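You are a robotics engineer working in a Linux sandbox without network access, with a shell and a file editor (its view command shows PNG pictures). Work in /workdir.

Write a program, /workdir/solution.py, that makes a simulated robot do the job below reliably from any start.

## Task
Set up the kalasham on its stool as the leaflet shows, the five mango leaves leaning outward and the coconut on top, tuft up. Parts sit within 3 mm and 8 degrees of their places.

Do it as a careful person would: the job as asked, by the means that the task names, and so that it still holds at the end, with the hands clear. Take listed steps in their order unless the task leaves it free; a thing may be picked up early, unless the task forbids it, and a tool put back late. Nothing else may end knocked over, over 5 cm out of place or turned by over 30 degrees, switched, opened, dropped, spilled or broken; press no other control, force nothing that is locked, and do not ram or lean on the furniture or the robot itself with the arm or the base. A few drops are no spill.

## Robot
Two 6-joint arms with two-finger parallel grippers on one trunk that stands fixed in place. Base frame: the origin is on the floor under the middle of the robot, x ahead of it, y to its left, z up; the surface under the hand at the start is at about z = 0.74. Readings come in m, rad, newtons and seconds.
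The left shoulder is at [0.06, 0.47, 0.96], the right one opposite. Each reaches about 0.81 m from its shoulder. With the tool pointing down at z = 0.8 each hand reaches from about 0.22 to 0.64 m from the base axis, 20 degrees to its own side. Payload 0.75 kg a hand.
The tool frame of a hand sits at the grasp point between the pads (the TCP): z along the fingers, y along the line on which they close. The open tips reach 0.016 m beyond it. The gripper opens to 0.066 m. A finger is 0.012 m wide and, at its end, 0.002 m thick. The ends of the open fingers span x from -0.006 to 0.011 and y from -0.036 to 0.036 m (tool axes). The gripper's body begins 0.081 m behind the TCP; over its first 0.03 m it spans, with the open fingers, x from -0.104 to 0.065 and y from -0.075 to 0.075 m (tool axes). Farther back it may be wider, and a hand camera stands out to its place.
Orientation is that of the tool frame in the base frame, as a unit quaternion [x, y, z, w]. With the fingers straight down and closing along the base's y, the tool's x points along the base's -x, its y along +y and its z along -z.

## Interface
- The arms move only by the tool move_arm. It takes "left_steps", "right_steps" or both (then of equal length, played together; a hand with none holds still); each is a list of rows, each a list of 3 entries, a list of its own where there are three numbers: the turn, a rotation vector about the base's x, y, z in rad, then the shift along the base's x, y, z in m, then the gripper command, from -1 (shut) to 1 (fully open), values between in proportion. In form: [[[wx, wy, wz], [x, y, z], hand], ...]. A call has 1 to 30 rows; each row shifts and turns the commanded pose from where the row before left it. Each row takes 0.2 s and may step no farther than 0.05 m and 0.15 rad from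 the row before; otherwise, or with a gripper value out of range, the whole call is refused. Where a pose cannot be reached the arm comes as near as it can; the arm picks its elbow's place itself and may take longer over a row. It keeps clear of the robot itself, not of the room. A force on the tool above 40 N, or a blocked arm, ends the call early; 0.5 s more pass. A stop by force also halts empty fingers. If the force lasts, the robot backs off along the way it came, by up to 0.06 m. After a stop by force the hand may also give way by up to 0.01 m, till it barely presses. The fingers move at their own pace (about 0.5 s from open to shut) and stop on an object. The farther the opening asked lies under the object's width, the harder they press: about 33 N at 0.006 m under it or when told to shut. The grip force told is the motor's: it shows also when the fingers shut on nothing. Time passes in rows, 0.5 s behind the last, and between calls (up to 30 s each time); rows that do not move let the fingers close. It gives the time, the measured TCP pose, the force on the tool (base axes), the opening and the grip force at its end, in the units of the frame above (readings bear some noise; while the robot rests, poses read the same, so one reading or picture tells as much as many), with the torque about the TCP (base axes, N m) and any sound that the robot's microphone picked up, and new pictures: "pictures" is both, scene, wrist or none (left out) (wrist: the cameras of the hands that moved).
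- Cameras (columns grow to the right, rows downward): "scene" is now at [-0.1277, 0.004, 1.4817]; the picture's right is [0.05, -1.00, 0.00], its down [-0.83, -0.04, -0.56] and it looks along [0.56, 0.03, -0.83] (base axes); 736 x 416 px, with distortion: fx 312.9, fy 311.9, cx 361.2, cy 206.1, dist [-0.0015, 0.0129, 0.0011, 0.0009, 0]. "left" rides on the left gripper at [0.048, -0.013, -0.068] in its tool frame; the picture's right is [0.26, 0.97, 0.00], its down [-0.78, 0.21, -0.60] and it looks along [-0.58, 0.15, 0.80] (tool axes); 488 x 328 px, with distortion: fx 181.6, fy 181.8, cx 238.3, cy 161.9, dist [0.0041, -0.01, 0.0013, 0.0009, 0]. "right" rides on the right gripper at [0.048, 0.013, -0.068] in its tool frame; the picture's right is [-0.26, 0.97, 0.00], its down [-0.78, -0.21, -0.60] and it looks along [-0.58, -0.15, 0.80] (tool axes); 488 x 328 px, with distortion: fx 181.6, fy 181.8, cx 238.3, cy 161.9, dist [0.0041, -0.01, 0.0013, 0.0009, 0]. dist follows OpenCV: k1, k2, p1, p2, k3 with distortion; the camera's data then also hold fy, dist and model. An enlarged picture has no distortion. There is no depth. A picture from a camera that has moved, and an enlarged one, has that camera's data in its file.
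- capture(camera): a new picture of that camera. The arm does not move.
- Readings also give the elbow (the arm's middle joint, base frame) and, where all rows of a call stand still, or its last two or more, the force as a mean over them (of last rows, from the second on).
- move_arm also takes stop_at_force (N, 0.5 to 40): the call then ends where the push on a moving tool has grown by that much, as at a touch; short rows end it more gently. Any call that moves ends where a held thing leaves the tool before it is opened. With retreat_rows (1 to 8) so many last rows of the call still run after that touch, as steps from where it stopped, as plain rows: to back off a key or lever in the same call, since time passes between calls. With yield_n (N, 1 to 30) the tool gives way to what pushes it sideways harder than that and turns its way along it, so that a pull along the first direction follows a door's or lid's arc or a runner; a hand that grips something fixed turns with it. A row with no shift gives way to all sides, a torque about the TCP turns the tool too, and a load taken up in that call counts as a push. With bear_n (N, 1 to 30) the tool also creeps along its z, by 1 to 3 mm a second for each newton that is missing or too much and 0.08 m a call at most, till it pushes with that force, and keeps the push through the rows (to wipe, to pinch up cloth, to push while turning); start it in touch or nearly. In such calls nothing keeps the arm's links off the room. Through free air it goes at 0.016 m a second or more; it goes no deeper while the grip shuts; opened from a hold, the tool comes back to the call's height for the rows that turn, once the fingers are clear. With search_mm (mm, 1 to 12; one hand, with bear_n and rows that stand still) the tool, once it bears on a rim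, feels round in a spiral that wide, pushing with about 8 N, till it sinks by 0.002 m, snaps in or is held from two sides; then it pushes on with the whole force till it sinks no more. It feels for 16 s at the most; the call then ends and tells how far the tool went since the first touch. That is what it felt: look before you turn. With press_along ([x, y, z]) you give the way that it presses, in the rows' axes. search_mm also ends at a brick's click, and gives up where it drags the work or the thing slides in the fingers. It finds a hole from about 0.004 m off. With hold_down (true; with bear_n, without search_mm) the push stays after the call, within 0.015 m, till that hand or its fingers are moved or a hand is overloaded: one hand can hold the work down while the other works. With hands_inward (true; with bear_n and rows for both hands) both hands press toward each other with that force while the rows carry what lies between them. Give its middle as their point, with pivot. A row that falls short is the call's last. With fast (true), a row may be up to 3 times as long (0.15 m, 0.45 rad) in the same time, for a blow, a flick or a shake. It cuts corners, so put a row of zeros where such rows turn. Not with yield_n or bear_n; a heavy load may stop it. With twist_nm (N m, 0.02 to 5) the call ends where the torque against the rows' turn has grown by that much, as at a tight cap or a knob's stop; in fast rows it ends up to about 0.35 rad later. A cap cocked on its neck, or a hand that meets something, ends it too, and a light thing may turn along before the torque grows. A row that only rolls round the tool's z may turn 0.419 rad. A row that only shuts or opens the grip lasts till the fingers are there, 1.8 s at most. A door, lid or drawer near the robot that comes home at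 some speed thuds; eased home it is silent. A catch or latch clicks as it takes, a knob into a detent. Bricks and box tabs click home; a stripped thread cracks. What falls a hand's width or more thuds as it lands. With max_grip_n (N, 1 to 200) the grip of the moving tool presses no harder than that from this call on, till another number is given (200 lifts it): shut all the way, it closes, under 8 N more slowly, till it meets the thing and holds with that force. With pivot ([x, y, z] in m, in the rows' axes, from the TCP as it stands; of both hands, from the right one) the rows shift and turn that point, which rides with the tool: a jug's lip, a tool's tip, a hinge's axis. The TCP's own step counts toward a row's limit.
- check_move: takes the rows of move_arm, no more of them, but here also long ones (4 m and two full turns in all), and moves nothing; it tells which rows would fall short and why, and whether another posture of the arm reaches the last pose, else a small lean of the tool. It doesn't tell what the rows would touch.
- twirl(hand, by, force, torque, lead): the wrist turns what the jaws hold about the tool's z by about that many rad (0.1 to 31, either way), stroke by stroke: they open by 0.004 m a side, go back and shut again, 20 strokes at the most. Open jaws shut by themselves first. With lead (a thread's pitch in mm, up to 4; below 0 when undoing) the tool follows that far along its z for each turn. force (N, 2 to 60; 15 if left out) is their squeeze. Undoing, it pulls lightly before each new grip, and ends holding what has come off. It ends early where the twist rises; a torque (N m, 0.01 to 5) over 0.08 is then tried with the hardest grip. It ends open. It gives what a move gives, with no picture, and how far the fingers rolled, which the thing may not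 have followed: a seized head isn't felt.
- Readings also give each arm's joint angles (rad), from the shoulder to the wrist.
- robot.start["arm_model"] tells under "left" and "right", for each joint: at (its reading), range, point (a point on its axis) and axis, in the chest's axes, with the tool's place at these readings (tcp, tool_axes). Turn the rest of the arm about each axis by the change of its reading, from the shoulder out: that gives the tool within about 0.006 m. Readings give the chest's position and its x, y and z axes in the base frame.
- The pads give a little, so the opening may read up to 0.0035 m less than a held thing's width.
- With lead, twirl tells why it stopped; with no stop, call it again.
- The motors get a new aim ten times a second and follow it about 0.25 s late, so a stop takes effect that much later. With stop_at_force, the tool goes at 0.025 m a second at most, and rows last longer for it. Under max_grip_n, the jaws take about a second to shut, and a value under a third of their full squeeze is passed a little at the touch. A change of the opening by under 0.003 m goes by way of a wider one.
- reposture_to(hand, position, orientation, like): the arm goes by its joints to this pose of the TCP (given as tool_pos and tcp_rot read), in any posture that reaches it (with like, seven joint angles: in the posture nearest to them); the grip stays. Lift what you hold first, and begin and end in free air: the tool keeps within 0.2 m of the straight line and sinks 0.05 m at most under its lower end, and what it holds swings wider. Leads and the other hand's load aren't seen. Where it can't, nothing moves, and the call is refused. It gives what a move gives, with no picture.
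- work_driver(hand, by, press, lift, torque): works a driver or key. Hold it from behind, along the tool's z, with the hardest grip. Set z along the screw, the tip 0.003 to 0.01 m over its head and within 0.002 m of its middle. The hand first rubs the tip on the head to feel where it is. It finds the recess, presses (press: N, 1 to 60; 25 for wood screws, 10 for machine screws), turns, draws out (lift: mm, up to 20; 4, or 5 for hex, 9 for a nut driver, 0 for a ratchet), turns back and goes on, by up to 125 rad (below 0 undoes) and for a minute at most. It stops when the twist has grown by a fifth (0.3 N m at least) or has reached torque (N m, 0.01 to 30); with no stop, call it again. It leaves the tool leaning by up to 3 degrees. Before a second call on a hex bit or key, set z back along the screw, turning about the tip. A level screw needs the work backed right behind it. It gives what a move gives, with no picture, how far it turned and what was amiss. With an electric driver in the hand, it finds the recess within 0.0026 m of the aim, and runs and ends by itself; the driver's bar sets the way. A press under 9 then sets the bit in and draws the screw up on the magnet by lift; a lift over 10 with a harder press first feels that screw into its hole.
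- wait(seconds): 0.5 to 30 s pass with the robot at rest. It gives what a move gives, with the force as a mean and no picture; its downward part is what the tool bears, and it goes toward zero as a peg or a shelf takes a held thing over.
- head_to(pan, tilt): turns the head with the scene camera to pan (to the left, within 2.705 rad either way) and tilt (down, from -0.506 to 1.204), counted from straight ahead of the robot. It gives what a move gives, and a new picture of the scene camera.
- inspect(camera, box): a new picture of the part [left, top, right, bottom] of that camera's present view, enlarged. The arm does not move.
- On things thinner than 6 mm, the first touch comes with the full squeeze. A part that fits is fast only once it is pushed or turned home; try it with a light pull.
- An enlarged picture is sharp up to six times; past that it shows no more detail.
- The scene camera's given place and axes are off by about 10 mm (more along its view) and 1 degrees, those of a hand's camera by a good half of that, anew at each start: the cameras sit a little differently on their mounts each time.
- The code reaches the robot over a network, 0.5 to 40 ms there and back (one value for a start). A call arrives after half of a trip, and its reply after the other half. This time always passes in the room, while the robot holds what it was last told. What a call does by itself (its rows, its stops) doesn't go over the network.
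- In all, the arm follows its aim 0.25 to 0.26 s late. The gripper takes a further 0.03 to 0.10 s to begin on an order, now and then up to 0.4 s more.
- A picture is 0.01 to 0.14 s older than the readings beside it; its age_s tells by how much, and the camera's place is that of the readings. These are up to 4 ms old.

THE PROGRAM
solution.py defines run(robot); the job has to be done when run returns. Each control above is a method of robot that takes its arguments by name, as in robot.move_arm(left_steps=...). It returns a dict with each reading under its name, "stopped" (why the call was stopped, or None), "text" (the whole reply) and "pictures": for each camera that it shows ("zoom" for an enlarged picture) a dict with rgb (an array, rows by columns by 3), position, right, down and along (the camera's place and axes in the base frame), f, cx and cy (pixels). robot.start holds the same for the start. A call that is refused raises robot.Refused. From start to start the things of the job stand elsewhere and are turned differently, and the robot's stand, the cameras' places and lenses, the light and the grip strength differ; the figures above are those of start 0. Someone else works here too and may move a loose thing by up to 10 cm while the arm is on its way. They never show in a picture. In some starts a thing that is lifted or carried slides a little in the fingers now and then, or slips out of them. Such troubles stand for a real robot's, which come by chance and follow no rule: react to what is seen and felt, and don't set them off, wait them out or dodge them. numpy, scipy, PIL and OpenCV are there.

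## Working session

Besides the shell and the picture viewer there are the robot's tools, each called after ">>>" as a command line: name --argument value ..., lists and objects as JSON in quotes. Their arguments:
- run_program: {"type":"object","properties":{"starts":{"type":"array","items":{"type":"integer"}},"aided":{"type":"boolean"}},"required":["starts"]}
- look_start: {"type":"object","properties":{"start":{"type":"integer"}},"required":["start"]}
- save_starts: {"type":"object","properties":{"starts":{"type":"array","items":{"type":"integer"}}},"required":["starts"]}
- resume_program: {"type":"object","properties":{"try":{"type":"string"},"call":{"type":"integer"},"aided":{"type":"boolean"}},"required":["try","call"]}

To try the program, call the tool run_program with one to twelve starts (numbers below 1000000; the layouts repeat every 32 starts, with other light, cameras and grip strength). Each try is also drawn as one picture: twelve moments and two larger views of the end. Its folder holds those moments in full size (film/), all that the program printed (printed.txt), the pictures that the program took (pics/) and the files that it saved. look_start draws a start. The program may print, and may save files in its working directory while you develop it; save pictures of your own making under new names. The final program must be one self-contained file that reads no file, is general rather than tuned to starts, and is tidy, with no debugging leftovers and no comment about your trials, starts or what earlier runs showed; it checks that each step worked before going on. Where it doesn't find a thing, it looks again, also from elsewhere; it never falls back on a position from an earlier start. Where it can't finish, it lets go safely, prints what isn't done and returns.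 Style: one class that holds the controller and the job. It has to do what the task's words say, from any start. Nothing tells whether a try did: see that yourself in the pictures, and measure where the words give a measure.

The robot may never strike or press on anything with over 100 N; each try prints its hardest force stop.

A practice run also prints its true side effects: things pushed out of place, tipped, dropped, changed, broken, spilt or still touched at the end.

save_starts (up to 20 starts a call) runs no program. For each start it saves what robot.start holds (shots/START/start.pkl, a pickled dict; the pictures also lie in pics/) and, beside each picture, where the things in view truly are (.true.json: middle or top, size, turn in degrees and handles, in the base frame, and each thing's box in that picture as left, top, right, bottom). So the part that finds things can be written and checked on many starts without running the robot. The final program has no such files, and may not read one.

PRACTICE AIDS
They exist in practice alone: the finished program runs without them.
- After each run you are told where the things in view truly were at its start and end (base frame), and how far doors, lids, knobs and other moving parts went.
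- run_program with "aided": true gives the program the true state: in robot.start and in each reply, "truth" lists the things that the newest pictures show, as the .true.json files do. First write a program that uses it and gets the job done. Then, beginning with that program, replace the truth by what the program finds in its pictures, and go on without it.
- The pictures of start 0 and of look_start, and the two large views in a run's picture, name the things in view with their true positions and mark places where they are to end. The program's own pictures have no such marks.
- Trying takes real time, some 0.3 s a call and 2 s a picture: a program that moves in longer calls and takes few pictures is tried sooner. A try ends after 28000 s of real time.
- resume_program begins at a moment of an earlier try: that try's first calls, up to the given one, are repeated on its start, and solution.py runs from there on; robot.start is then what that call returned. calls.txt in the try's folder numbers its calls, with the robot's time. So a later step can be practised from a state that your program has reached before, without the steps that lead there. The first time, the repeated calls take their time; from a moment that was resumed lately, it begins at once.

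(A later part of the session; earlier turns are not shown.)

View /tmp/v.png

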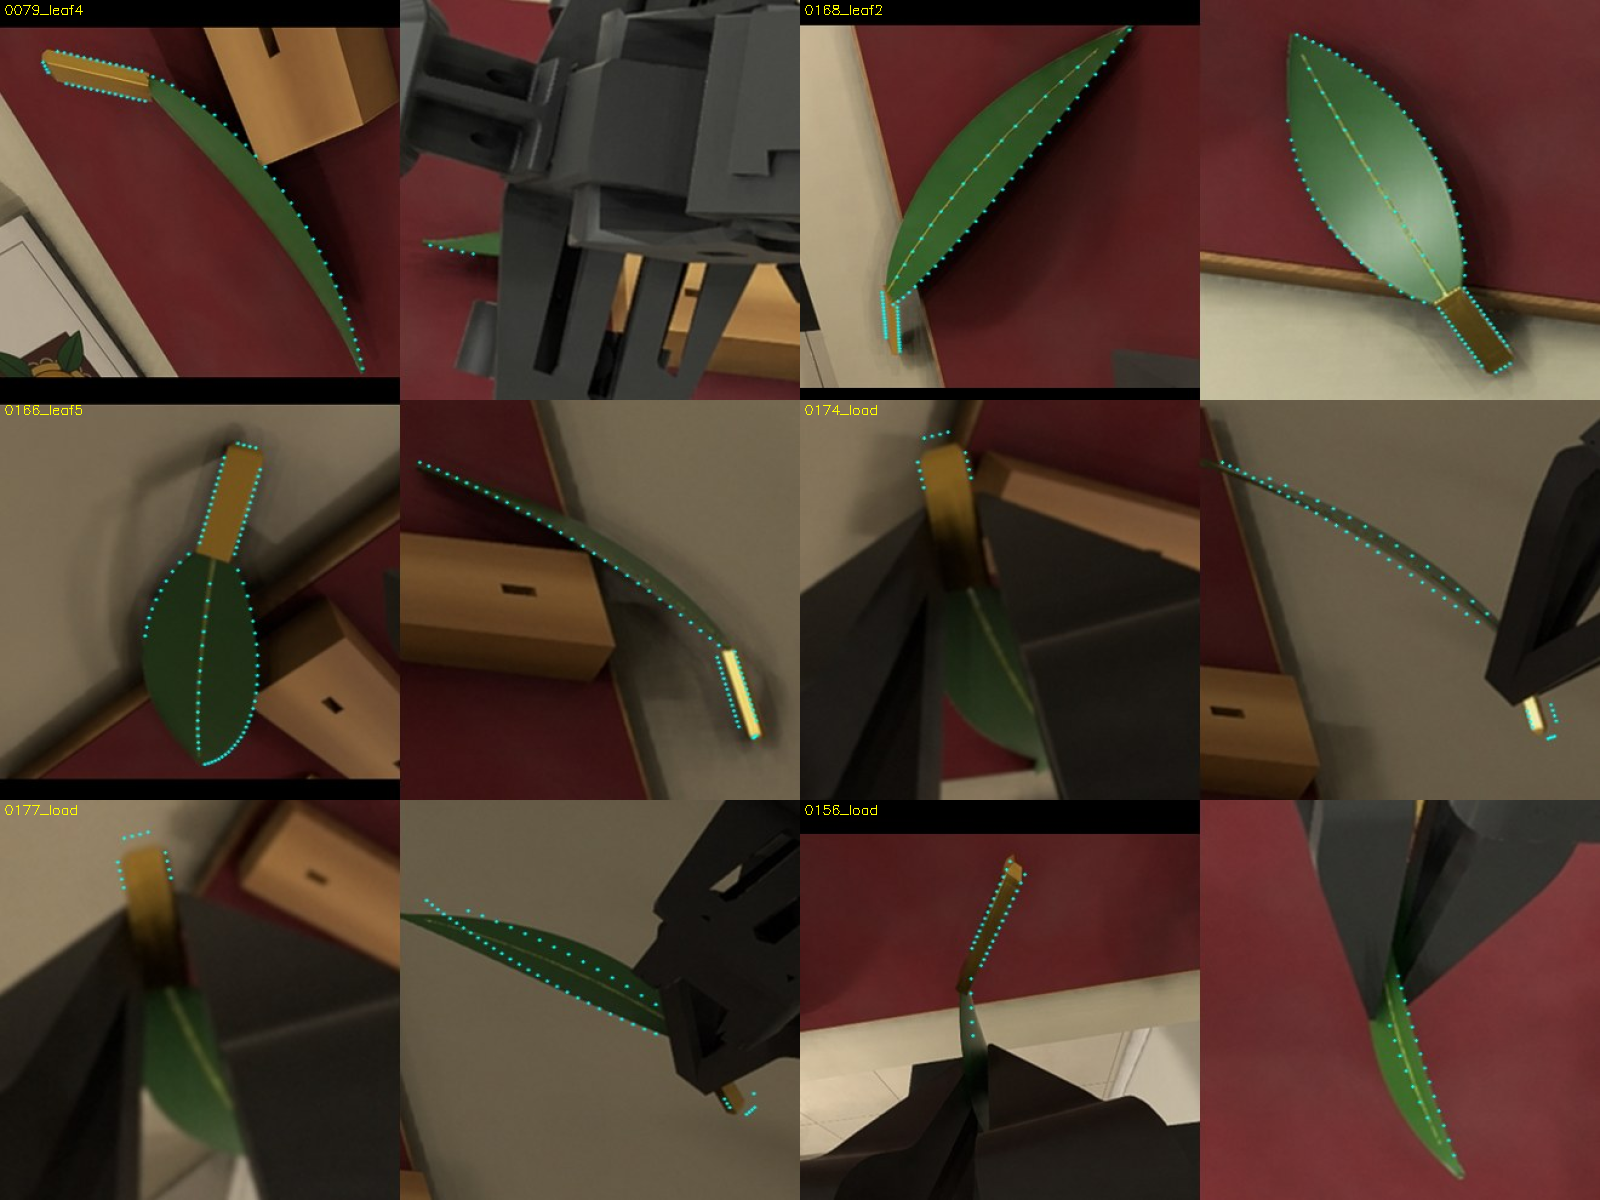

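```bash
cd /workdir; wc -l src/*; cat dev/build.sh; cat src/g_grasps.py
```

```text
   120 src/a_math.py
    70 src/b_arm.py
   353 src/c_solids.py
   246 src/d_vision.py
   111 src/e_dots.py
   308 src/f_find.py
   157 src/g_grasps.py
   179 src/m_core.py
   125 src/n_route.py
    56 src/o_calib.py
   206 src/p_look.py
   147 src/q_plan.py
   302 src/r_skills.py
    39 src/s_nudge.py
   146 src/t_job.py
     6 src/z_run.py
  2571 total
#!/bin/sh
# usage: dev/build.sh [experiment]   (no argument: the final program)
cd /workdir
if [ -n "$1" ]; then cat src/[a-y]_*.py dev/rec.py dev/$1.py > solution.py; else cat src/[a-z]_*.py > solution.py; fi
python3 -c "compile(open('solution.py').read(),'solution.py','exec')"
# ---------------------------------------------------------------- grasps and seats

LEAVES = tuple(f'leaf{number}' for number in range(1, 6))
PARTS = ('ring', 'pot', 'marigold', 'collar') + LEAVES + ('coconut',)
HEAVY = ('pot', 'collar', 'coconut')
FURNITURE = ('table', 'board', 'wall', 'trunk')
# For each part: what it sits on and how high; the heights over its seat at which it is lined up, has to be
# centred and is let go; how far over its seat it may stick and still slide in; how far it may lean as it goes in.
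Seat = namedtuple('Seat', 'support height hover entry drop stuck lean')
SEATS = {kind: Seat(support, *np.array(sizes) * MM, lean * DEG) for kind, support, *sizes, lean in (
    ('ring', 'stool', 4.2, 11, 5, 0, 4.2, 2.0), ('pot', 'stool', 7.4, 13, 1, 0, 2.5, 1.0),
    ('marigold', 'pot', 72.8, 42, 35, 35, 0, 3.0), ('collar', 'pot', 83.4, 20, 2, 0, 2.5, 2.0),
    ('leaf', 'collar', 18.0, 20, 11, 0, 7.5, 2.5), ('coconut', 'collar', 13.0, 14, 1, 0, 2.5, 1.5))}
SOCKETS = frame(spin(2, np.arange(5) * 72 * DEG)) @ frame(p=(44.5 * MM, 0, 0))
FINGERTIP = np.array([3, 0, 16]) * MM
BELLY = 45 * MM * UP
STANDOFF, LIFT = 60 * MM, 60 * MM
DETOUR = 4.0


def kind_of(name):
    return name.rstrip('0123456789')


def stage(name):
    """The step of the leaflet that a part belongs to."""
    return list(SEATS).index(kind_of(name))


def back(T, distance):
    """Tool frames drawn back along their fingers."""
    return T @ frame(p=-distance * UP)


def raised(T, height):
    return shifted(T, height * UP)


def paired(name, shift, turn):
    """The doubts about a part and about what it sits on."""
    support = SEATS[kind_of(name)].support
    return {name: doubt(shift, turn), support: doubt(1.5 * MM, 0.3 * DEG if support == 'stool' else DEG)}


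def symmetries(kind):
    """The turns that leave a part looking the same."""
    count = dict(leaf=1, collar=5).get(kind, 24)
    turns = spin(2, np.arange(count) * 2 * np.pi / count)
    return frame(np.vstack([turns, turns @ spin(0, np.pi)]) if kind in ('ring', 'marigold') else turns)


def pinches(kind, shape):
    """Ways to pinch a part (mm, degrees): point, closing line, approach, turns about the closing line,
    depths of the fingertips, width and cost."""
    leans = (0, 15, -15, 30, -30, 42, -42)
    if kind == 'ring':
        return [((32.5 - abs(lean) / 40, lean * (0.115 + abs(lean) / 420), 5), EX, -UP, (lean,), (7, 4), 5 + abs(lean) / 10,
                 (lean / 45) ** 2) for lean in leans]
    if kind == 'pot':
        flare = spin(1, 34 * DEG)
        return ([((0, 0, 84 - turn / 7), EY, EX, (turn,), (4,), 61, 1 + abs(turn) / 30) for turn in (-8, 0, 8, 15, 21)]
                + [((29.6, 0, 94.6), flare[:, 0], -flare[:, 2], leans[:5], (5, 3), 3, 0)])
    if kind == 'marigold':
        return [((43.8, 0, 0), spin(1, a * DEG)[:, 0], -spin(1, a * DEG)[:, 2], leans, (5, 3), 16, a / 100)
                for a in (0, 10, 20, 45, 60, 70)]
    if kind == 'collar':
        between = heading(36 * DEG)
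        return [((44.5, 0, 28), EX, -UP, leans, (6, 3.5), 9, 0), ((44.5, 0, 28), EY, -UP, leans + (55,), (6, 3.5), 14.4, 4.5),
                ((21.4, 0, 6), EX, UP, leans[:5], (6, 3.5), 3, 1), (45 * between + 17.5 * UP, UP, -between, leans[:3], (6,), 3, 1)]
    if kind == 'coconut':
        return [((0, 0, 119), EY, -UP, range(0, 46, 15), (11, 7), 28, 0), ((0, 0, 117), EY, -UP, range(60, 151, 15), (12, 8), 28, 0)]
    found = [((0, 0, 19), EX, EY, (0, 30, -30, 180, 150, 210), (6, 3.5), 3, 1.5),
             ((0, 0, 19), EY, EX, range(-15, 76, 15), (6, 3.5), 8, 1.5),
             ((0, 0, 7), EX, UP, range(-100, 101, 20), (5,), 3, 1.5), ((0, 0, 7), EY, EX, range(135, 346, 15), (5,), 8, 1.5)]
    for i in (28, 56, 84, 112):
        point, along = shape['spine'][i] / MM, shape['along'][i]
        found.append((point, np.cross(along, EY), EY, range(-45, 226, 15), (6, 0, -5), 2, i / 200))
        if 40 < i < 90:
            found.append((point, EY, np.cross(EY, along), range(-45, 46, 15), (6, 3), 2 * shape['half'][i] / MM, 1.0))
    return found


def make_grasps(kind, shape):
    """Arrays of grasps: "at" (the tool in the part's frame), "opening", "width" and "cost"."""
    rows = []
    for point, closing, approach, turns, depths, width, cost in pinches(kind, shape):
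        for turn, depth, roll in zip(*combinations(turns, depths, (1, -1))):
            R = axes(rot(closing * turn * DEG) @ approach, roll * closing)
            opening = min((width + dict(collar=12, pot=12).get(kind, 16)) * MM, WIDEST)
            rows.append((frame(R, np.array(point) * MM + depth * MM * R[:, 2] - R @ FINGERTIP), opening, width * MM,
                         cost + (depths[0] - depth) / 14))
    grasps = dict(zip(('at', 'opening', 'width', 'cost'), map(np.array, zip(*rows))))
    free = [gripper_room(back(grasps['at'], far), grasps['opening'], [(shape, np.eye(4))]) for far in (0, 20 * MM)]
    return subset(grasps, np.min(free, 0) > 2 * MM * (kind == 'leaf'))


def subset(grasps, which):
    return {key: column[which] for key, column in grasps.items()}


def rise(kind, T):
    """How far a part is lifted off its place; a coconut that lies is stood up by its tuft."""
    return LIFT + (60 * MM * (1 - T[2, 2]) if kind == 'coconut' else 0)


def swivelled(at, turns, point=FINGERTIP):
    """Tool frames turned about a point that rides with them."""
    R = Rotation.from_rotvec(turns).as_matrix() @ at[:, :3, :3]
    return frame(R, carry(at, point) - R @ point)


def all_round(kind, grasps, T):
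    """The grasps of a turned part at a frame with all their like ones; "holds" is the tool's frame once the part is
    lifted, and "number" is the same for those that hold it alike.

    A coconut that lies is taken across its tuft, and swings round between the fingers till it hangs."""
    turns, lies = symmetries(kind), kind == 'coconut' and T[2, 2] < 0.8
    turn, number = combinations(range(len(turns)), range(len(grasps['at'])))
    at = turns[turn] @ grasps['at'][number]
    grasps = dict(subset(grasps, number), at=at, holds=at, number=number)
    if not lies:
        return grasps
    up, line = T[2, :3], at[:, :3, 1]
    hang = np.arctan2(np.cross(up, UP) @ line.T, up[2])
    holds = swivelled(at, line * (hang - np.clip(hang, -18 * DEG, 18 * DEG))[:, None], FINGERTIP - 9 * MM * UP)
    return subset(dict(grasps, holds=holds, number=np.arange(len(at)), cost=grasps['cost'] + 2 * np.abs(line @ up)),
                  np.abs(at[:, 2, 2]) < 0.55)


def askew(shape, grasps, T):
    """The grasps of a leaf at a frame, also turned about its rib; "base" is the grasp that each comes from.

    Pinched askew, a leaf rolls till it lies flat between the pads; one taken by its rims may also stay as it is.
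    In a slot it jams unless it is pulled close to its stem."""
    slotted = T[2, 2] > 0.97
    skew, base = combinations((0,) if slotted else (0, 13, -13, 26, -26, 39, -39, 52, -52), range(len(grasps['at'])))
    grasps = subset(grasps, base)
    tips, faces, rims = carry(grasps['at'], FINGERTIP), np.abs(grasps['at'][:, 1, 1]) < 0.5, grasps['width'] > 20 * MM
    i, stem = cKDTree(shape['spine']).query(tips)[1], tips[:, 2] < shape['spine'][0, 2] + 2 * MM
    rib, rolls = np.where(stem[:, None], UP, shape['along'][i]), rims & (skew != 0)
    at = swivelled(grasps['at'], rib * (skew * DEG)[:, None])
    roll = frame(Rotation.from_rotvec(rib * np.sign(skew)[:, None] * 90 * DEG).as_matrix(), shape['spine'][i])
    rolled = roll @ shifted(back(grasps['at'], -4 * MM), -shape['spine'][i])
    caught = (shape['half'][i] + np.sign(grasps['at'][:, 1, 2]) * tips[:, 1]) * np.cos(skew * DEG)
    cost = (skew / 30) ** 2 + 1.8 * rolls + slotted * np.abs(tips[:, 0]) / (3 * MM)
    return subset(dict(grasps, at=at, holds=np.where(rolls[:, None, None], rolled, grasps['at']), base=base,
                       number=np.where(rolls, np.arange(len(at)) + len(at), base), cost=grasps['cost'] + cost,
                       width=np.where(rolls, 2 * MM, grasps['width']), opening=grasps['opening'] + faces * np.abs(skew) * 0.35 * MM),
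                  np.where(faces, stem | (caught > 6 * MM), np.abs(skew) < np.where(stem, 40, 30)))


def crowding(grasps, at, width):
    """What it costs to take each grasp of a part that another gripper holds: infinite if they would touch."""
    gripper = [(make_fingers(width + 12 * MM), at), (make_housing(), at)]
    free = np.min([gripper_room(back(grasps['at'], far), grasps['opening'], gripper) for far in (0, 20 * MM)], 0)
    return np.where(free > 4 * MM, np.exp(1 - np.abs(free) / (4 * MM)), np.inf)
```

```bash
cd /workdir; cat src/q_plan.py src/r_skills.py
```

```text
    # ------------------------------------------------------------ planning

    def seats(self, name):
        """The frames that a part may have in its place; a support that isn't in its own counts as being there."""
        kind, support = kind_of(name), SEATS[kind_of(name)].support
        base = self.at[support] if support in ['stool'] + self.done else self.seats(support)[0]
        base = base @ frame(p=SEATS[kind].height * UP)
        if kind == 'leaf':
            taken = [self.at[other][:3, 3] for other in self.done if other in LEAVES and other != name]
            return np.array([T for T in base @ SOCKETS if all(length(T[:3, 3] - p) > 25 * MM for p in taken)])
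        # One socket is to face the robot, as nearly as can be with a leaf pointing to a side of the stool.
        ahead = spin(2, np.pi + wrap(bearing(self.at['stool'][:3, 0]), 18 * DEG))
        return frame(ahead @ symmetries(kind)[:, :3, :3], base[:3, 3])

    def next_seats(self, name):
        """The seats to choose from now: the far sockets come first, as other leaves would bar the way to them."""
        seats = self.seats(name)
        far = (seats[:, 0, 3] > self.at['stool'][0, 3] + 20 * MM) & (name in LEAVES)
        return seats[far] if far.any() else seats

    def seat_for(self, name):
        """The seat that is nearest to a part as it is now."""
        seats, T = self.seats(name), self.where(name)
        if name == 'collar':
            seats = seats[0] @ frame(spin(2, np.arange(20) * 18 * DEG))
        seat = seats[length((seats - T).reshape(-1, 16)).argmin()]
        if kind_of(name) in ('leaf', 'collar'):
            return seat
        return frame(swing(T[:3, 2], seat[:3, 2]) @ T[:3, :3], seat[:3, 3])

    def ease(self, hand, ways, things, opening, graze=0):
        """What it costs the tool to pass each row of frames: infinite where joints or room don't allow it.

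        With graze, so much of the room may be missing, at a high cost."""
        q = postures(self.arm[hand], np.stack(ways, 1))
        spare = np.minimum(slack(q).min(1), 0.9 - np.ptp(q, axis=1).max(1))
        free, opening = np.where(spare > 0.04, 1.0, -1.0), np.broadcast_to(opening, len(q))
        for key in range(len(ways)):
            live = np.flatnonzero(free > -graze)
            free[live] = np.minimum(free[live], self.clearance(hand, q[live, key], things, opening[live]))
        tight = np.exp(-np.abs(free) / (2.5 * MM)) + (free < 0) * (6 - free / (0.3 * MM))
        return np.where(free > -graze, np.exp(-np.abs(spare) / 0.15) + tight, np.inf)

    def placing(self, hand, name, holds, widths, goals=None):
        """The cost of setting a part down, for each way to hold it and each goal (its seats if none are given)."""
        seat = SEATS[kind_of(name)]
        hover, drop = (seat.hover, seat.drop) if goals is None else (10 * MM, 0)
        goals = self.next_seats(name) if goals is None else goals
        tools = raised(goals @ holds[:, None], drop).reshape(-1, 4, 4)
        ways = [tools, raised(tools, hover - drop), raised(tools, hover - drop + 30 * MM), back(tools, 20 * MM),
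                back(tools, 45 * MM)]
        opening = np.repeat(np.minimum(widths + 10 * MM, WIDEST), len(goals))
        return self.ease(hand, ways, self.solids(name), opening).reshape(len(holds), len(goals))

    def carrying(self, hand, name, start, tools):
        """The cost of carrying a part from postures to tool frames."""
        end = postures(self.arm[hand], tools)
        return 0.3 * travel(start, end) + (3 * self.sway(hand, start, end, (start + end) / 2) if name in HEAVY else 0)

    def relaying(self, hand, name):
        """For each grasp of a leaf in a hand, the cost of having it seated by way of the other hand."""
        grasps = self.grasps['leaf']
        if hand not in self.relays:
            direct = grasps['cost'] + self.placing(OTHER[hand], name, grasps['at'], grasps['width']).min(1)
            good = np.flatnonzero(direct < np.inf)
            good = good[np.argsort(direct[good])][::len(good) // 40 + 1]
            self.crowds.update({i: crowding(grasps, grasps['at'][i], grasps['width'][i]) for i in good if i not in self.crowds})
            self.relays[hand] = np.min([np.full(len(direct), DETOUR + 2)] + [direct[i] + self.crowds[i] for i in good], 0)
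        return DETOUR + self.relays[hand]

    def best_grasp(self, name, T, hands=HANDS, loyalty=0.3):
        """The cost, hand and grasp to take a part at a frame; best is one that can seat it without a change of grip."""
        kind, shape = kind_of(name), self.shape(name)
        grasps = askew(shape, self.grasps[kind], T) if kind == 'leaf' else all_round(kind, self.grasps[kind], T)
        things = self.solids(name) + [(shape, T)]
        tools, best = T @ grasps['at'], (np.inf, None, None)
        for failed in self.tried:
            grasps['cost'] = grasps['cost'] + 1.5 * np.exp(-length(tools[:, :3, 3] - failed[:3, 3]) / (15 * MM)
                                                           - angle(tools[:, :3, 2], failed[:3, 2]) / (30 * DEG))
        for hand in hands:
            ways = [back(tools, far) for far in (0, 10 * MM, 25 * MM, STANDOFF)]
            cost = self.ease(hand, ways, things, grasps['opening'], 2.5 * MM)
            lifted = postures(self.arm[hand], raised(tools, rise(kind, T)))
            live = np.flatnonzero((cost < np.inf) & (slack(lifted) > 0.04))
            if not len(live):
                continue
            usable = subset(grasps, live)
            _, first, like = np.unique(usable['number'], return_index=True, return_inverse=True)
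            onward = self.placing(hand, name, usable['holds'][first], usable['width'][first])[like]
            onward += self.carrying(hand, name, lifted[live, None], self.next_seats(name) @ usable['holds'][:, None])
            onward = np.minimum(onward.min(1), self.relaying(hand, name)[usable['base']] if kind == 'leaf' else DETOUR)
            way = travel(postures(self.arm[hand], back(tools[live], STANDOFF)), self.wanted[hand])
            cost = cost[live] + usable['cost'] + onward + loyalty * way
            if cost.min() < best[0]:
                best = (cost.min(), hand, subset(usable, cost.argmin()))
        return best

    def meeting(self, giver):
        """A posture in which a hand can pass on the leaf that it holds, and the other hand's grasp; or None."""
        (name, G), taker = self.held[giver], OTHER[giver]
        grasps, giving = self.grasps['leaf'], inverse(G)
        cost = grasps['cost'] + crowding(grasps, giving, self.width(giver))
        cost += np.minimum(self.placing(taker, name, grasps['at'], grasps['width']).min(1), self.relaying(taker, name))
        grasps, cost = subset(grasps, np.argsort(cost)[:24]), np.sort(cost)[:24]
        spots = self.random.uniform((0.33, -0.3, 0.86), (0.55, 0.3, 1.0), (5000, 3))
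        spots = spots[length((spots - self.at['stool'][:3, 3])[:, :2]) > 0.17]
        R = Rotation.from_quat(self.random.standard_normal((len(spots), 4))).as_matrix()
        frames = frame(R, spots - R @ self.shape(name)['middle'])
        frames = frames[slack(postures(self.arm[giver], frames @ giving)) > 0.15]
        mine, theirs = postures(self.arm[giver], frames @ giving), postures(self.arm[taker], frames[:, None] @ grasps['at'])
        total = (cost + np.exp(-slack(theirs) / 0.15) + (np.exp(-slack(mine) / 0.15) + 2 * frames[:, 2, 3]
                                                         + 0.3 * travel(mine, self.wanted[giver]))[:, None])
        for i, j in zip(*np.unravel_index(np.argsort(total, None)[:60], total.shape)):
            grasp, tool = subset(grasps, j), frames[i:i + 1] @ giving
            taking = frames[i:i + 1] @ grasp['at']
            if (total[i, j] + self.ease(taker, [taking, back(taking, STANDOFF)], self.solids() + self.limbs(giver, mine[i])[2:], WIDEST)
                    + self.ease(giver, [tool, back(tool, STANDOFF)], self.solids(), WIDEST))[0] < np.inf:
                return mine[i], dict(grasp, holds=grasp['at'])
        return None

    def spare_place(self, hand):
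        """A frame on the felt at which a hand can set its load down and it can be taken up better; or None."""
        name, G = self.held[hand]
        shape, board = self.shape(name), self.at['board']
        R = spin(2, np.arange(12) * 30 * DEG) @ spin(1, RESTS[kind_of(name)][0][0] * DEG)
        if name == 'coconut':
            goals = frame(R, self.at['stand'][:3, 3] - 6 * MM * UP)
            cost, = self.placing(hand, name, inverse(G)[None], np.array([self.width(hand)]), goals)
            if cost.min() < np.inf:
                return goals[cost.argmin()]
        if name in ('ring', 'marigold'):
            R = np.vstack([R, R @ spin(0, np.pi)])
        askew = np.repeat([0, 2], [len(R), 12])
        R = np.vstack([R, R[:12] @ R[0].T @ self.where(name)[:3, :3]])
        x, y = combinations(np.linspace(-0.12, 0.12, 7), np.linspace(-0.34, 0.34, 18))
        spots = carry(board, np.column_stack([x, y, 0 * x]))
        disc = np.vstack([circle(shape['reach'] * share, 5 * MM, 16)[0] for share in (0.2, 0.5, 0.8)])
        spots = spots[room(spots[:, None] + disc, self.solids(*FURNITURE), 0.05).min(1) > 12 * MM]
        heights = -((shape['skin'] - shape['middle']) @ R[:, 2].T).min(0)
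        goals = frame(R, spots[:, None] + heights[:, None] * UP - R @ shape['middle']).reshape(-1, 4, 4)
        cost = self.placing(hand, name, inverse(G)[None], np.array([self.width(hand)]), goals).reshape(len(spots), -1) + askew
        usable = np.flatnonzero(cost.min(1) < np.inf)
        near = length(spots[usable] - self.at['stool'][:3, 3]) + self.random.uniform(0, 0.12, len(usable))
        options = [(cost[i].min(), goals[i * len(R) + cost[i].argmin()]) for i in usable[np.argsort(near)[:10]]]
        return min(options, key=lambda option: option[0] + self.best_grasp(name, option[1], loyalty=0)[0],
                   default=(0, None))[1]

    # ------------------------------------------------------------ taking, passing and setting down

    def approach(self, hand, name, grasp):
        """Brings the open fingers before a part, where that hand's camera sees it well, and measures it again."""
        T, middle = self.where(name), self.middle(name)
        before_it = back(T @ grasp['at'], STANDOFF)
        tools = [turned(back(before_it, far), turn, middle)
                 for far, turn in zip(self.random.uniform(0, 0.03, 60), self.random.normal(0, 20 * DEG, (60, 3)))]
        q, straight = postures(self.arm[hand], np.array(tools)), self.reach(hand, before_it)
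        things = self.obstacles(hand)
        q = q[(slack(q) > 0.05) & (travel(q, straight) < 0.17) & (self.clearance(hand, q, things, WIDEST) > 6 * MM)]
        self.opening[hand] = WIDEST if len(q) else grasp['opening']
        others = [thing for thing in things if length((thing[1] - T).ravel()) > 1e-9]
        focus = carry(T @ grasp['at'], FINGERTIP)
        post = self.best_view(hand, q[:16], [(self.shape(name), T)], focus, others, straight)[0] if len(q) else straight
        self.go(hand, post, still=3)
        own, head = self.views((hand, 'scene'), self.extent(name), name)
        worth, = self.measure({name: doubt(3 * MM, 4 * DEG)}, [dict(own, doubt=doubt(0, 0)), dict(head, doubt=VIEW_DOUBT[1])])
        if worth < SURE:
            raise Setback(f'the {kind_of(name)} is not where it was')

    def pinch(self, hand, tool, grasp):
        """Goes in to a tool frame and shuts the fingers. Gives the part's frame in the tool's, as it should be then."""
        self.opening[hand] = grasp['opening']
        self.go(hand, self.reach(hand, back(tool, 45 * MM)), still=2)
        self.settle(hand, back(tool, 22 * MM), tool, limit=1.1 * MM)
        self.glide(hand, back(tool, 11 * MM), tool, still=2)
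        self.grip(hand, 0)
        width = self.width(hand)
        if abs(width - grasp['width']) < 6 * MM and width > max(grasp['width'] / 2 - MM, 1.6 * EMPTY):
            return inverse(grasp['holds'])
        if 'base' in grasp and abs(width - self.grasps['leaf']['width'][grasp['base']]) < 6 * MM < width:
            return inverse(grasp['at'])
        self.let_go(hand, grasp['opening'])
        raise Setback(f'the fingers shut to {width / MM:.0f} mm instead of {grasp["width"] / MM:.0f}')

    def let_go(self, hand, opening):
        """Opens the fingers and draws them back."""
        if self.held[hand] is not None:
            name = self.held[hand][0]
            if self.held[OTHER[hand]] is None or self.held[OTHER[hand]][0] != name:
                self.at[name] = self.where(name)
        self.held[hand] = None
        self.grip(hand, opening)
        tool = linkage(self.arm[hand], self.wanted[hand])[0]
        way = np.array([back(tool, far * MM) for far in (10, 20, 32, 45)])
        self.glide(hand, *way[slack(postures(self.arm[hand], way)) > -0.05], pace=0.25)

    def come_to(self, name):
        """Brings a hand before a loose part. Gives the hand, its grasp and the part's frame as that hand sees it."""
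        _, hand, grasp = self.best_grasp(name, self.at[name])
        for _ in range(3):
            if hand is None:
                raise Setback(f'there is no way to grasp the {kind_of(name)}')
            self.rest(OTHER[hand])
            self.approach(hand, name, grasp)
            seen = self.at[name]
            sunk = lowered(self.shape(name), seen, -UP, self.ground())[2, 3] - seen[2, 3]
            sunk = sunk if -3 * MM < sunk < 6 * MM else 0
            self.at[name] = raised(seen, sunk)
            looker, (_, hand, grasp) = hand, self.best_grasp(name, self.at[name], loyalty=3)
            if hand == looker and travel(postures(self.arm[hand], back(seen @ grasp['at'], STANDOFF)), self.wanted[hand]) < 0.25:
                return hand, grasp, seen
        raise Setback(f'no grasp of the {kind_of(name)} stays possible')

    def take(self, name):
        """Picks a loose part up. A grasp that fails is remembered."""
        hand, grasp, seen = self.come_to(name)
        self.tried.append(seen @ grasp['at'])
        self.held[hand] = (name, self.pinch(hand, seen @ grasp['at'], grasp))
        if name in self.done:
            self.done.remove(name)
        self.lift(hand, grasp['opening'], self.at.pop(name))
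        self.tried.pop()

    def draw_out(self, hand):
        """Draws a leaf up out of its slot, in a grip too light to wedge it there."""
        tool = self.tool(hand)
        self.play(hand, [], still=4, max_grip_n=5)
        for step in range(9):
            risen = (self.tool(hand) - tool)[2, 3]
            if risen > 17 * MM:
                return self.play(hand, [], still=5, max_grip_n=200)
            q = self.reach(hand, raised(tool, risen + 4 * MM))
            self.play(hand, [q + (0.2 + 0.05 * step) * SAG * levers(self.arm[hand], q, FINGERTIP)], still=2)
        self.glide(hand, self.tool(hand))
        self.play(hand, [], still=1, max_grip_n=200)
        raise Setback('the leaf is stuck in its slot')

    def lift(self, hand, opening, T):
        """Lifts what the fingers have shut on from a frame. If it is stuck or not held well, it is let go again."""
        name, tool = self.held[hand][0], self.tool(hand)
        low, high = raised(tool, 25 * MM), raised(tool, rise(kind_of(name), T))
        try:
            if name in LEAVES and T[2, 2] > 0.97:
                self.draw_out(hand)
            self.glide(hand, low, high, pace=0.25, still=3)
            self.learn(hand, 0.7)
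            if not self.check_load(hand):
                self.go(hand, self.reach(hand, high))
                self.glide(hand, low, raised(tool, 3 * MM), pace=0.25)
                raise Setback(f'the {kind_of(name)} is not in the hand as it should be')
        except Setback:
            self.let_go(hand, opening)
            self.at[name] = T
            raise

    def show(self, hand):
        """Raises and turns a hand so that the head sees more of its load."""
        (name, G), tool = self.held[hand], self.tool(hand)
        tools = [raised(turned(tool, turn, tool[:3, 3]), 50 * MM) for turn in self.random.normal(0, 35 * DEG, (80, 3))]
        q = postures(self.arm[hand], np.array(tools))
        q = q[(slack(q) > 0.08) & (travel(q, self.wanted[hand]) < 0.35)]
        q = q[self.clearance(hand, q, self.obstacles(hand), carried=self.held[hand]) > 12 * MM][:12]

        def doubt_left(posture):
            limbs = self.limbs(hand, posture)
            T = limbs[0][1] @ G
            return blur(self.insight('scene', self.head, [(self.shape(name), T)], carry(T, self.shape(name)['middle']), limbs))

        if len(q):
            self.go(hand, min(q, key=doubt_left), still=3)

    def check_load(self, hand):
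        """Measures how a part lies in the fingers. Gives whether it was seen there."""
        for attempt in range(3):
            if self.width(hand) < EMPTY:
                break
            if attempt:
                self.show(hand)
            if self.measure_load(hand, (30 + 30 * attempt) * MM):
                return True
        return False

    def measure_load(self, hand, margin):
        name, G = self.held[hand]
        tool, shape = self.tool(hand), self.shape(name)
        views = self.views((hand, 'scene'), self.extent(name, margin), name)
        views = [dict(views[0], doubt=doubt(0.3 * MM, 0)), dict(views[1], doubt=VIEW_DOUBT[1])]
        best = dict(worth=0)
        for swung in (0, 18, -18, 36, -36, 60, -60, 90, -90):
            T = turned(tool @ G, tool[:3, 1] * swung * DEG, carry(tool, FINGERTIP))
            spread = swinging(tool, carry(T, shape['middle']), dict(coconut=5, leaf=3).get(kind_of(name), 2) * MM, 7 * DEG)
            (result,), moved = fit([(shape, T, spread)], views)
            best = max(best, rated(kind_of(name), shape, result, moved), key=lambda item: item['worth'])
            if best['worth'] > (0.65 if name == 'coconut' else 0.55):
                break
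        if best['worth'] > SURE:
            self.note(name, best['T'])
        return best['worth'] > SURE

    def centre_marigold(self):
        """Grips the marigold where it lies askew on the pot, holds it level just over its seat and lets it go."""
        hand, grasp, seen = self.come_to('marigold')
        self.pinch(hand, seen @ grasp['at'], grasp)
        tool = raised(self.seat_for('marigold'), 4 * MM) @ grasp['at']
        self.glide(hand, raised(self.tool(hand), 3 * MM), raised(tool, 2 * MM), tool, still=2)
        for _ in range(2):
            if length(self.miss(hand, tool, FINGERTIP)) > MM:
                self.learn(hand, 0.8)
                self.glide(hand, tool, still=2)
        self.let_go(hand, grasp['opening'])
        self.at['marigold'] = self.seat_for('marigold')
        self.count_done('marigold')
        self.review()

    def pass_over(self, giver):
        """Passes a leaf to the other hand. Gives whether a way to do so was found."""
        name, taker = self.held[giver][0], OTHER[giver]
        plan = self.meeting(giver)
        if plan is None:
            return False
        q, grasp = plan
        self.rest(taker)
        self.go(giver, q, still=3)
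        self.approach(taker, name, grasp)
        self.held[taker] = (name, self.pinch(taker, self.where(name) @ grasp['at'], grasp))
        self.let_go(giver, self.width(giver) + 12 * MM)
        self.rest(giver)
        if not self.check_load(taker):
            raise Setback('the leaf was not passed on as it should be')
        return True

    def put_down(self, hand):
        """Sets a hand's load down on the felt."""
        name, G = self.held[hand]
        goal = self.spare_place(hand)
        if goal is None:
            raise Setback(f'there is no place to put the {kind_of(name)} down')
        tool = goal @ inverse(G)
        self.go(hand, self.reach(hand, raised(tool, 40 * MM)), still=3)
        self.settle(hand, raised(tool, 12 * MM), tool, limit=2 * MM)
        self.glide(hand, raised(tool, -MM), still=2)
        self.let_go(hand, self.width(hand) + 10 * MM)

    def measure_on(self, name, posts, shift, turn):
        """Measures a part together with what it is to sit on. Gives whether both were made out."""
        support = SEATS[kind_of(name)].support
        views = self.looks(posts, np.vstack([self.extent(name, 8 * MM), self.extent(support, 5 * MM)]))
        return min(self.measure(paired(name, shift, turn), self.veiled(views, name, support))) > SURE

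    def misfit(self, name):
        """How far a part is beside its seat, how far above it, and by what angle it is off."""
        T, seat = self.where(name), self.seat_for(name)
        return length((T - seat)[:2, 3]), (T - seat)[2, 3], gap(T, seat)[1]

    def line_up(self, hand, seat, lead, posts, extra=0):
        """Brings a held part over its seat, shifted by a lead, and measures it there. Gives its height over the
        seat, the change of posture per metre of height, and by how many times the allowed it would miss going down.

        The shoulder alone does the lowering, as the other joints would stick and slip on the way."""
        name, G = self.held[hand]
        way, foot = SEATS[kind_of(name)], UP * self.shape(name)['skin'][:, 2].min()
        point, tool = carry(G, foot), shifted(seat, lead + way.entry * UP) @ inverse(G)
        q = self.reach(hand, tool)
        lift = np.eye(6)[1] / levers(self.arm[hand], q, point)[1]
        hover = raised(linkage(self.arm[hand], q + (way.hover - way.entry) * lift)[0], extra)
        self.settle(hand, hover, raised(hover, -10 * MM), point, 0.7 * MM + extra / 8)
        if not self.measure_on(name, posts, 1.5 * MM + extra / 14, (2 + extra / (7 * MM)) * DEG):
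            raise Setback(f'the {kind_of(name)} and the {way.support} cannot be made out together')
        seat = shifted(self.seat_for(name), lead)
        height = (carry(self.where(name), foot) - carry(seat, foot))[2]
        entering = linkage(self.arm[hand], self.posture(hand) - (height - way.entry) * lift)[0] @ self.held[hand][1]
        aside = length((carry(entering, foot) - carry(seat, foot))[:2])
        return height, lift, max(aside / (0.8 * MM), gap(entering, seat)[1] / way.lean)

    def bring(self, hand, seat):
        """Carries a part to well over its seat. Gives whether it still lies in the fingers as it did."""
        name, G = self.held[hand]
        self.go(hand, self.reach(hand, raised(seat, SEATS[kind_of(name)].hover + 30 * MM) @ inverse(G)), still=3)
        if name in HEAVY and not self.check_load(hand):
            raise Setback(f'the {kind_of(name)} is not in the hand as it should be')
        return angle(G[:3, 2], self.held[hand][1][:3, 2]) < 6 * DEG

    def posts_for(self, hand, seat):
        """Posts from which a held part is seen well together with its seat, out of the way of the arm that holds it."""
        name, G = self.held[hand]
        shape, way = self.shape(name), SEATS[kind_of(name)]
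        high, tool, low = (raised(seat, height) @ inverse(G) for height in (way.hover + 30 * MM, way.hover, way.drop))
        arm = [limb for T in (high, low) for limb in self.limbs(hand, self.reach(hand, T))]
        arm += self.limbs(hand, self.reach(hand, back(low, 45 * MM)))[1:]
        parts, things = [(shape, tool @ G), (self.shape(way.support), self.at[way.support])], self.solids(way.support)
        focus = carry(raised(seat, way.hover - 4 * MM), UP * shape['skin'][:, 2].min())
        own = self.insight(hand, tool @ self.arm[hand]['mount'], parts, focus, things + [(arm[0][0], tool)])
        posts = self.lookouts(OTHER[hand], parts, focus, things + arm, own)
        return posts + [(hand, None)] * int(blur(own) < 5 or len(posts) < 2)

    def place(self, hand, seat, posts):
        """Lines a held part up over its seat, by what the cameras see, lowers it and lets it go.

        The pot and the collar have some play, which is used to keep them over the middle of the stool."""
        name = self.held[hand][0]
        way, stacked = SEATS[kind_of(name)], name in ('pot', 'collar')
        lead = limited(-self.astray.get(way.support, 0 * UP), 0.8 * MM) * stacked
        self.line_up(hand, seat, lead, posts, 14 * MM)
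        for attempt in range(10):
            height, lift, miss = self.line_up(hand, self.seat_for(name), lead, posts)
            if miss > 1 + 0.15 * attempt:
                continue
            hover = self.wanted[hand]
            self.move(hand, [hover - (height - (way.drop or -1.5 * MM)) * lift], 0.1, still=2)
            if way.drop:
                break
            seen = self.measure_on(name, posts, 2 * MM, 3 * DEG)
            aside, above, _ = self.misfit(name)
            if name in LEAVES and aside < 3 * MM and above < way.stuck:
                self.move(hand, [self.wanted[hand] - np.clip(2 * above - 2 * MM, 0, 8 * MM) * lift], 0.1, still=1)
                break
            if name not in LEAVES and seen and aside < 1.8 * MM and above < way.stuck:
                if not stacked or length(self.offset(name)) < (1.2 + 0.2 * attempt) * MM:
                    break
                lead = limited(lead - 0.6 * self.offset(name), 1.3 * MM)
            self.move(hand, [hover + 0.2 * height * lift], 0.15, still=1)
        else:
            raise Setback(f'the {kind_of(name)} does not go into its place')
        self.let_go(hand, self.width(hand) + 10 * MM)

    def offset(self, name):
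        """How far a part is beside the middle of the stool, summed up through its supports."""
        own = self.middle(name) - carry(self.seat_for(name), self.shape(name)['middle'])
        return own * [1, 1, 0] + self.astray.get(SEATS[kind_of(name)].support, 0)

    def sits_well(self, name):
        """Whether a part is where it belongs. A leaf that is down in its socket can't be far off; of the others,
        most is asked while nothing has been put on them."""
        aside, above, turn = self.misfit(name)
        if name in LEAVES:
            return aside < 4 * MM and above < 2.6 * MM and turn < 9 * DEG
        if name != self.done[-1] or self.placings[name] > 3:
            return aside < 4 * MM and abs(above) < 3 * MM and turn < 8 * DEG
        self.astray[name] = self.offset(name)
        centred = name == 'coconut' or length(self.astray[name]) < 2.3 * MM
        return centred and max(aside, abs(above)) < 2.3 * MM and turn < dict(collar=6, marigold=5).get(name, 3) * DEG

    def seated(self, name, posts):
        """Measures a part that has been let go on its support. Gives whether it sits well."""
        self.at[name] = self.seat_for(name)
        return self.measure_on(name, posts, 3 * MM, 5 * DEG) and self.sits_well(name)

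    def count_done(self, name):
        self.done.append(name)
        self.placings[name] += 1
```

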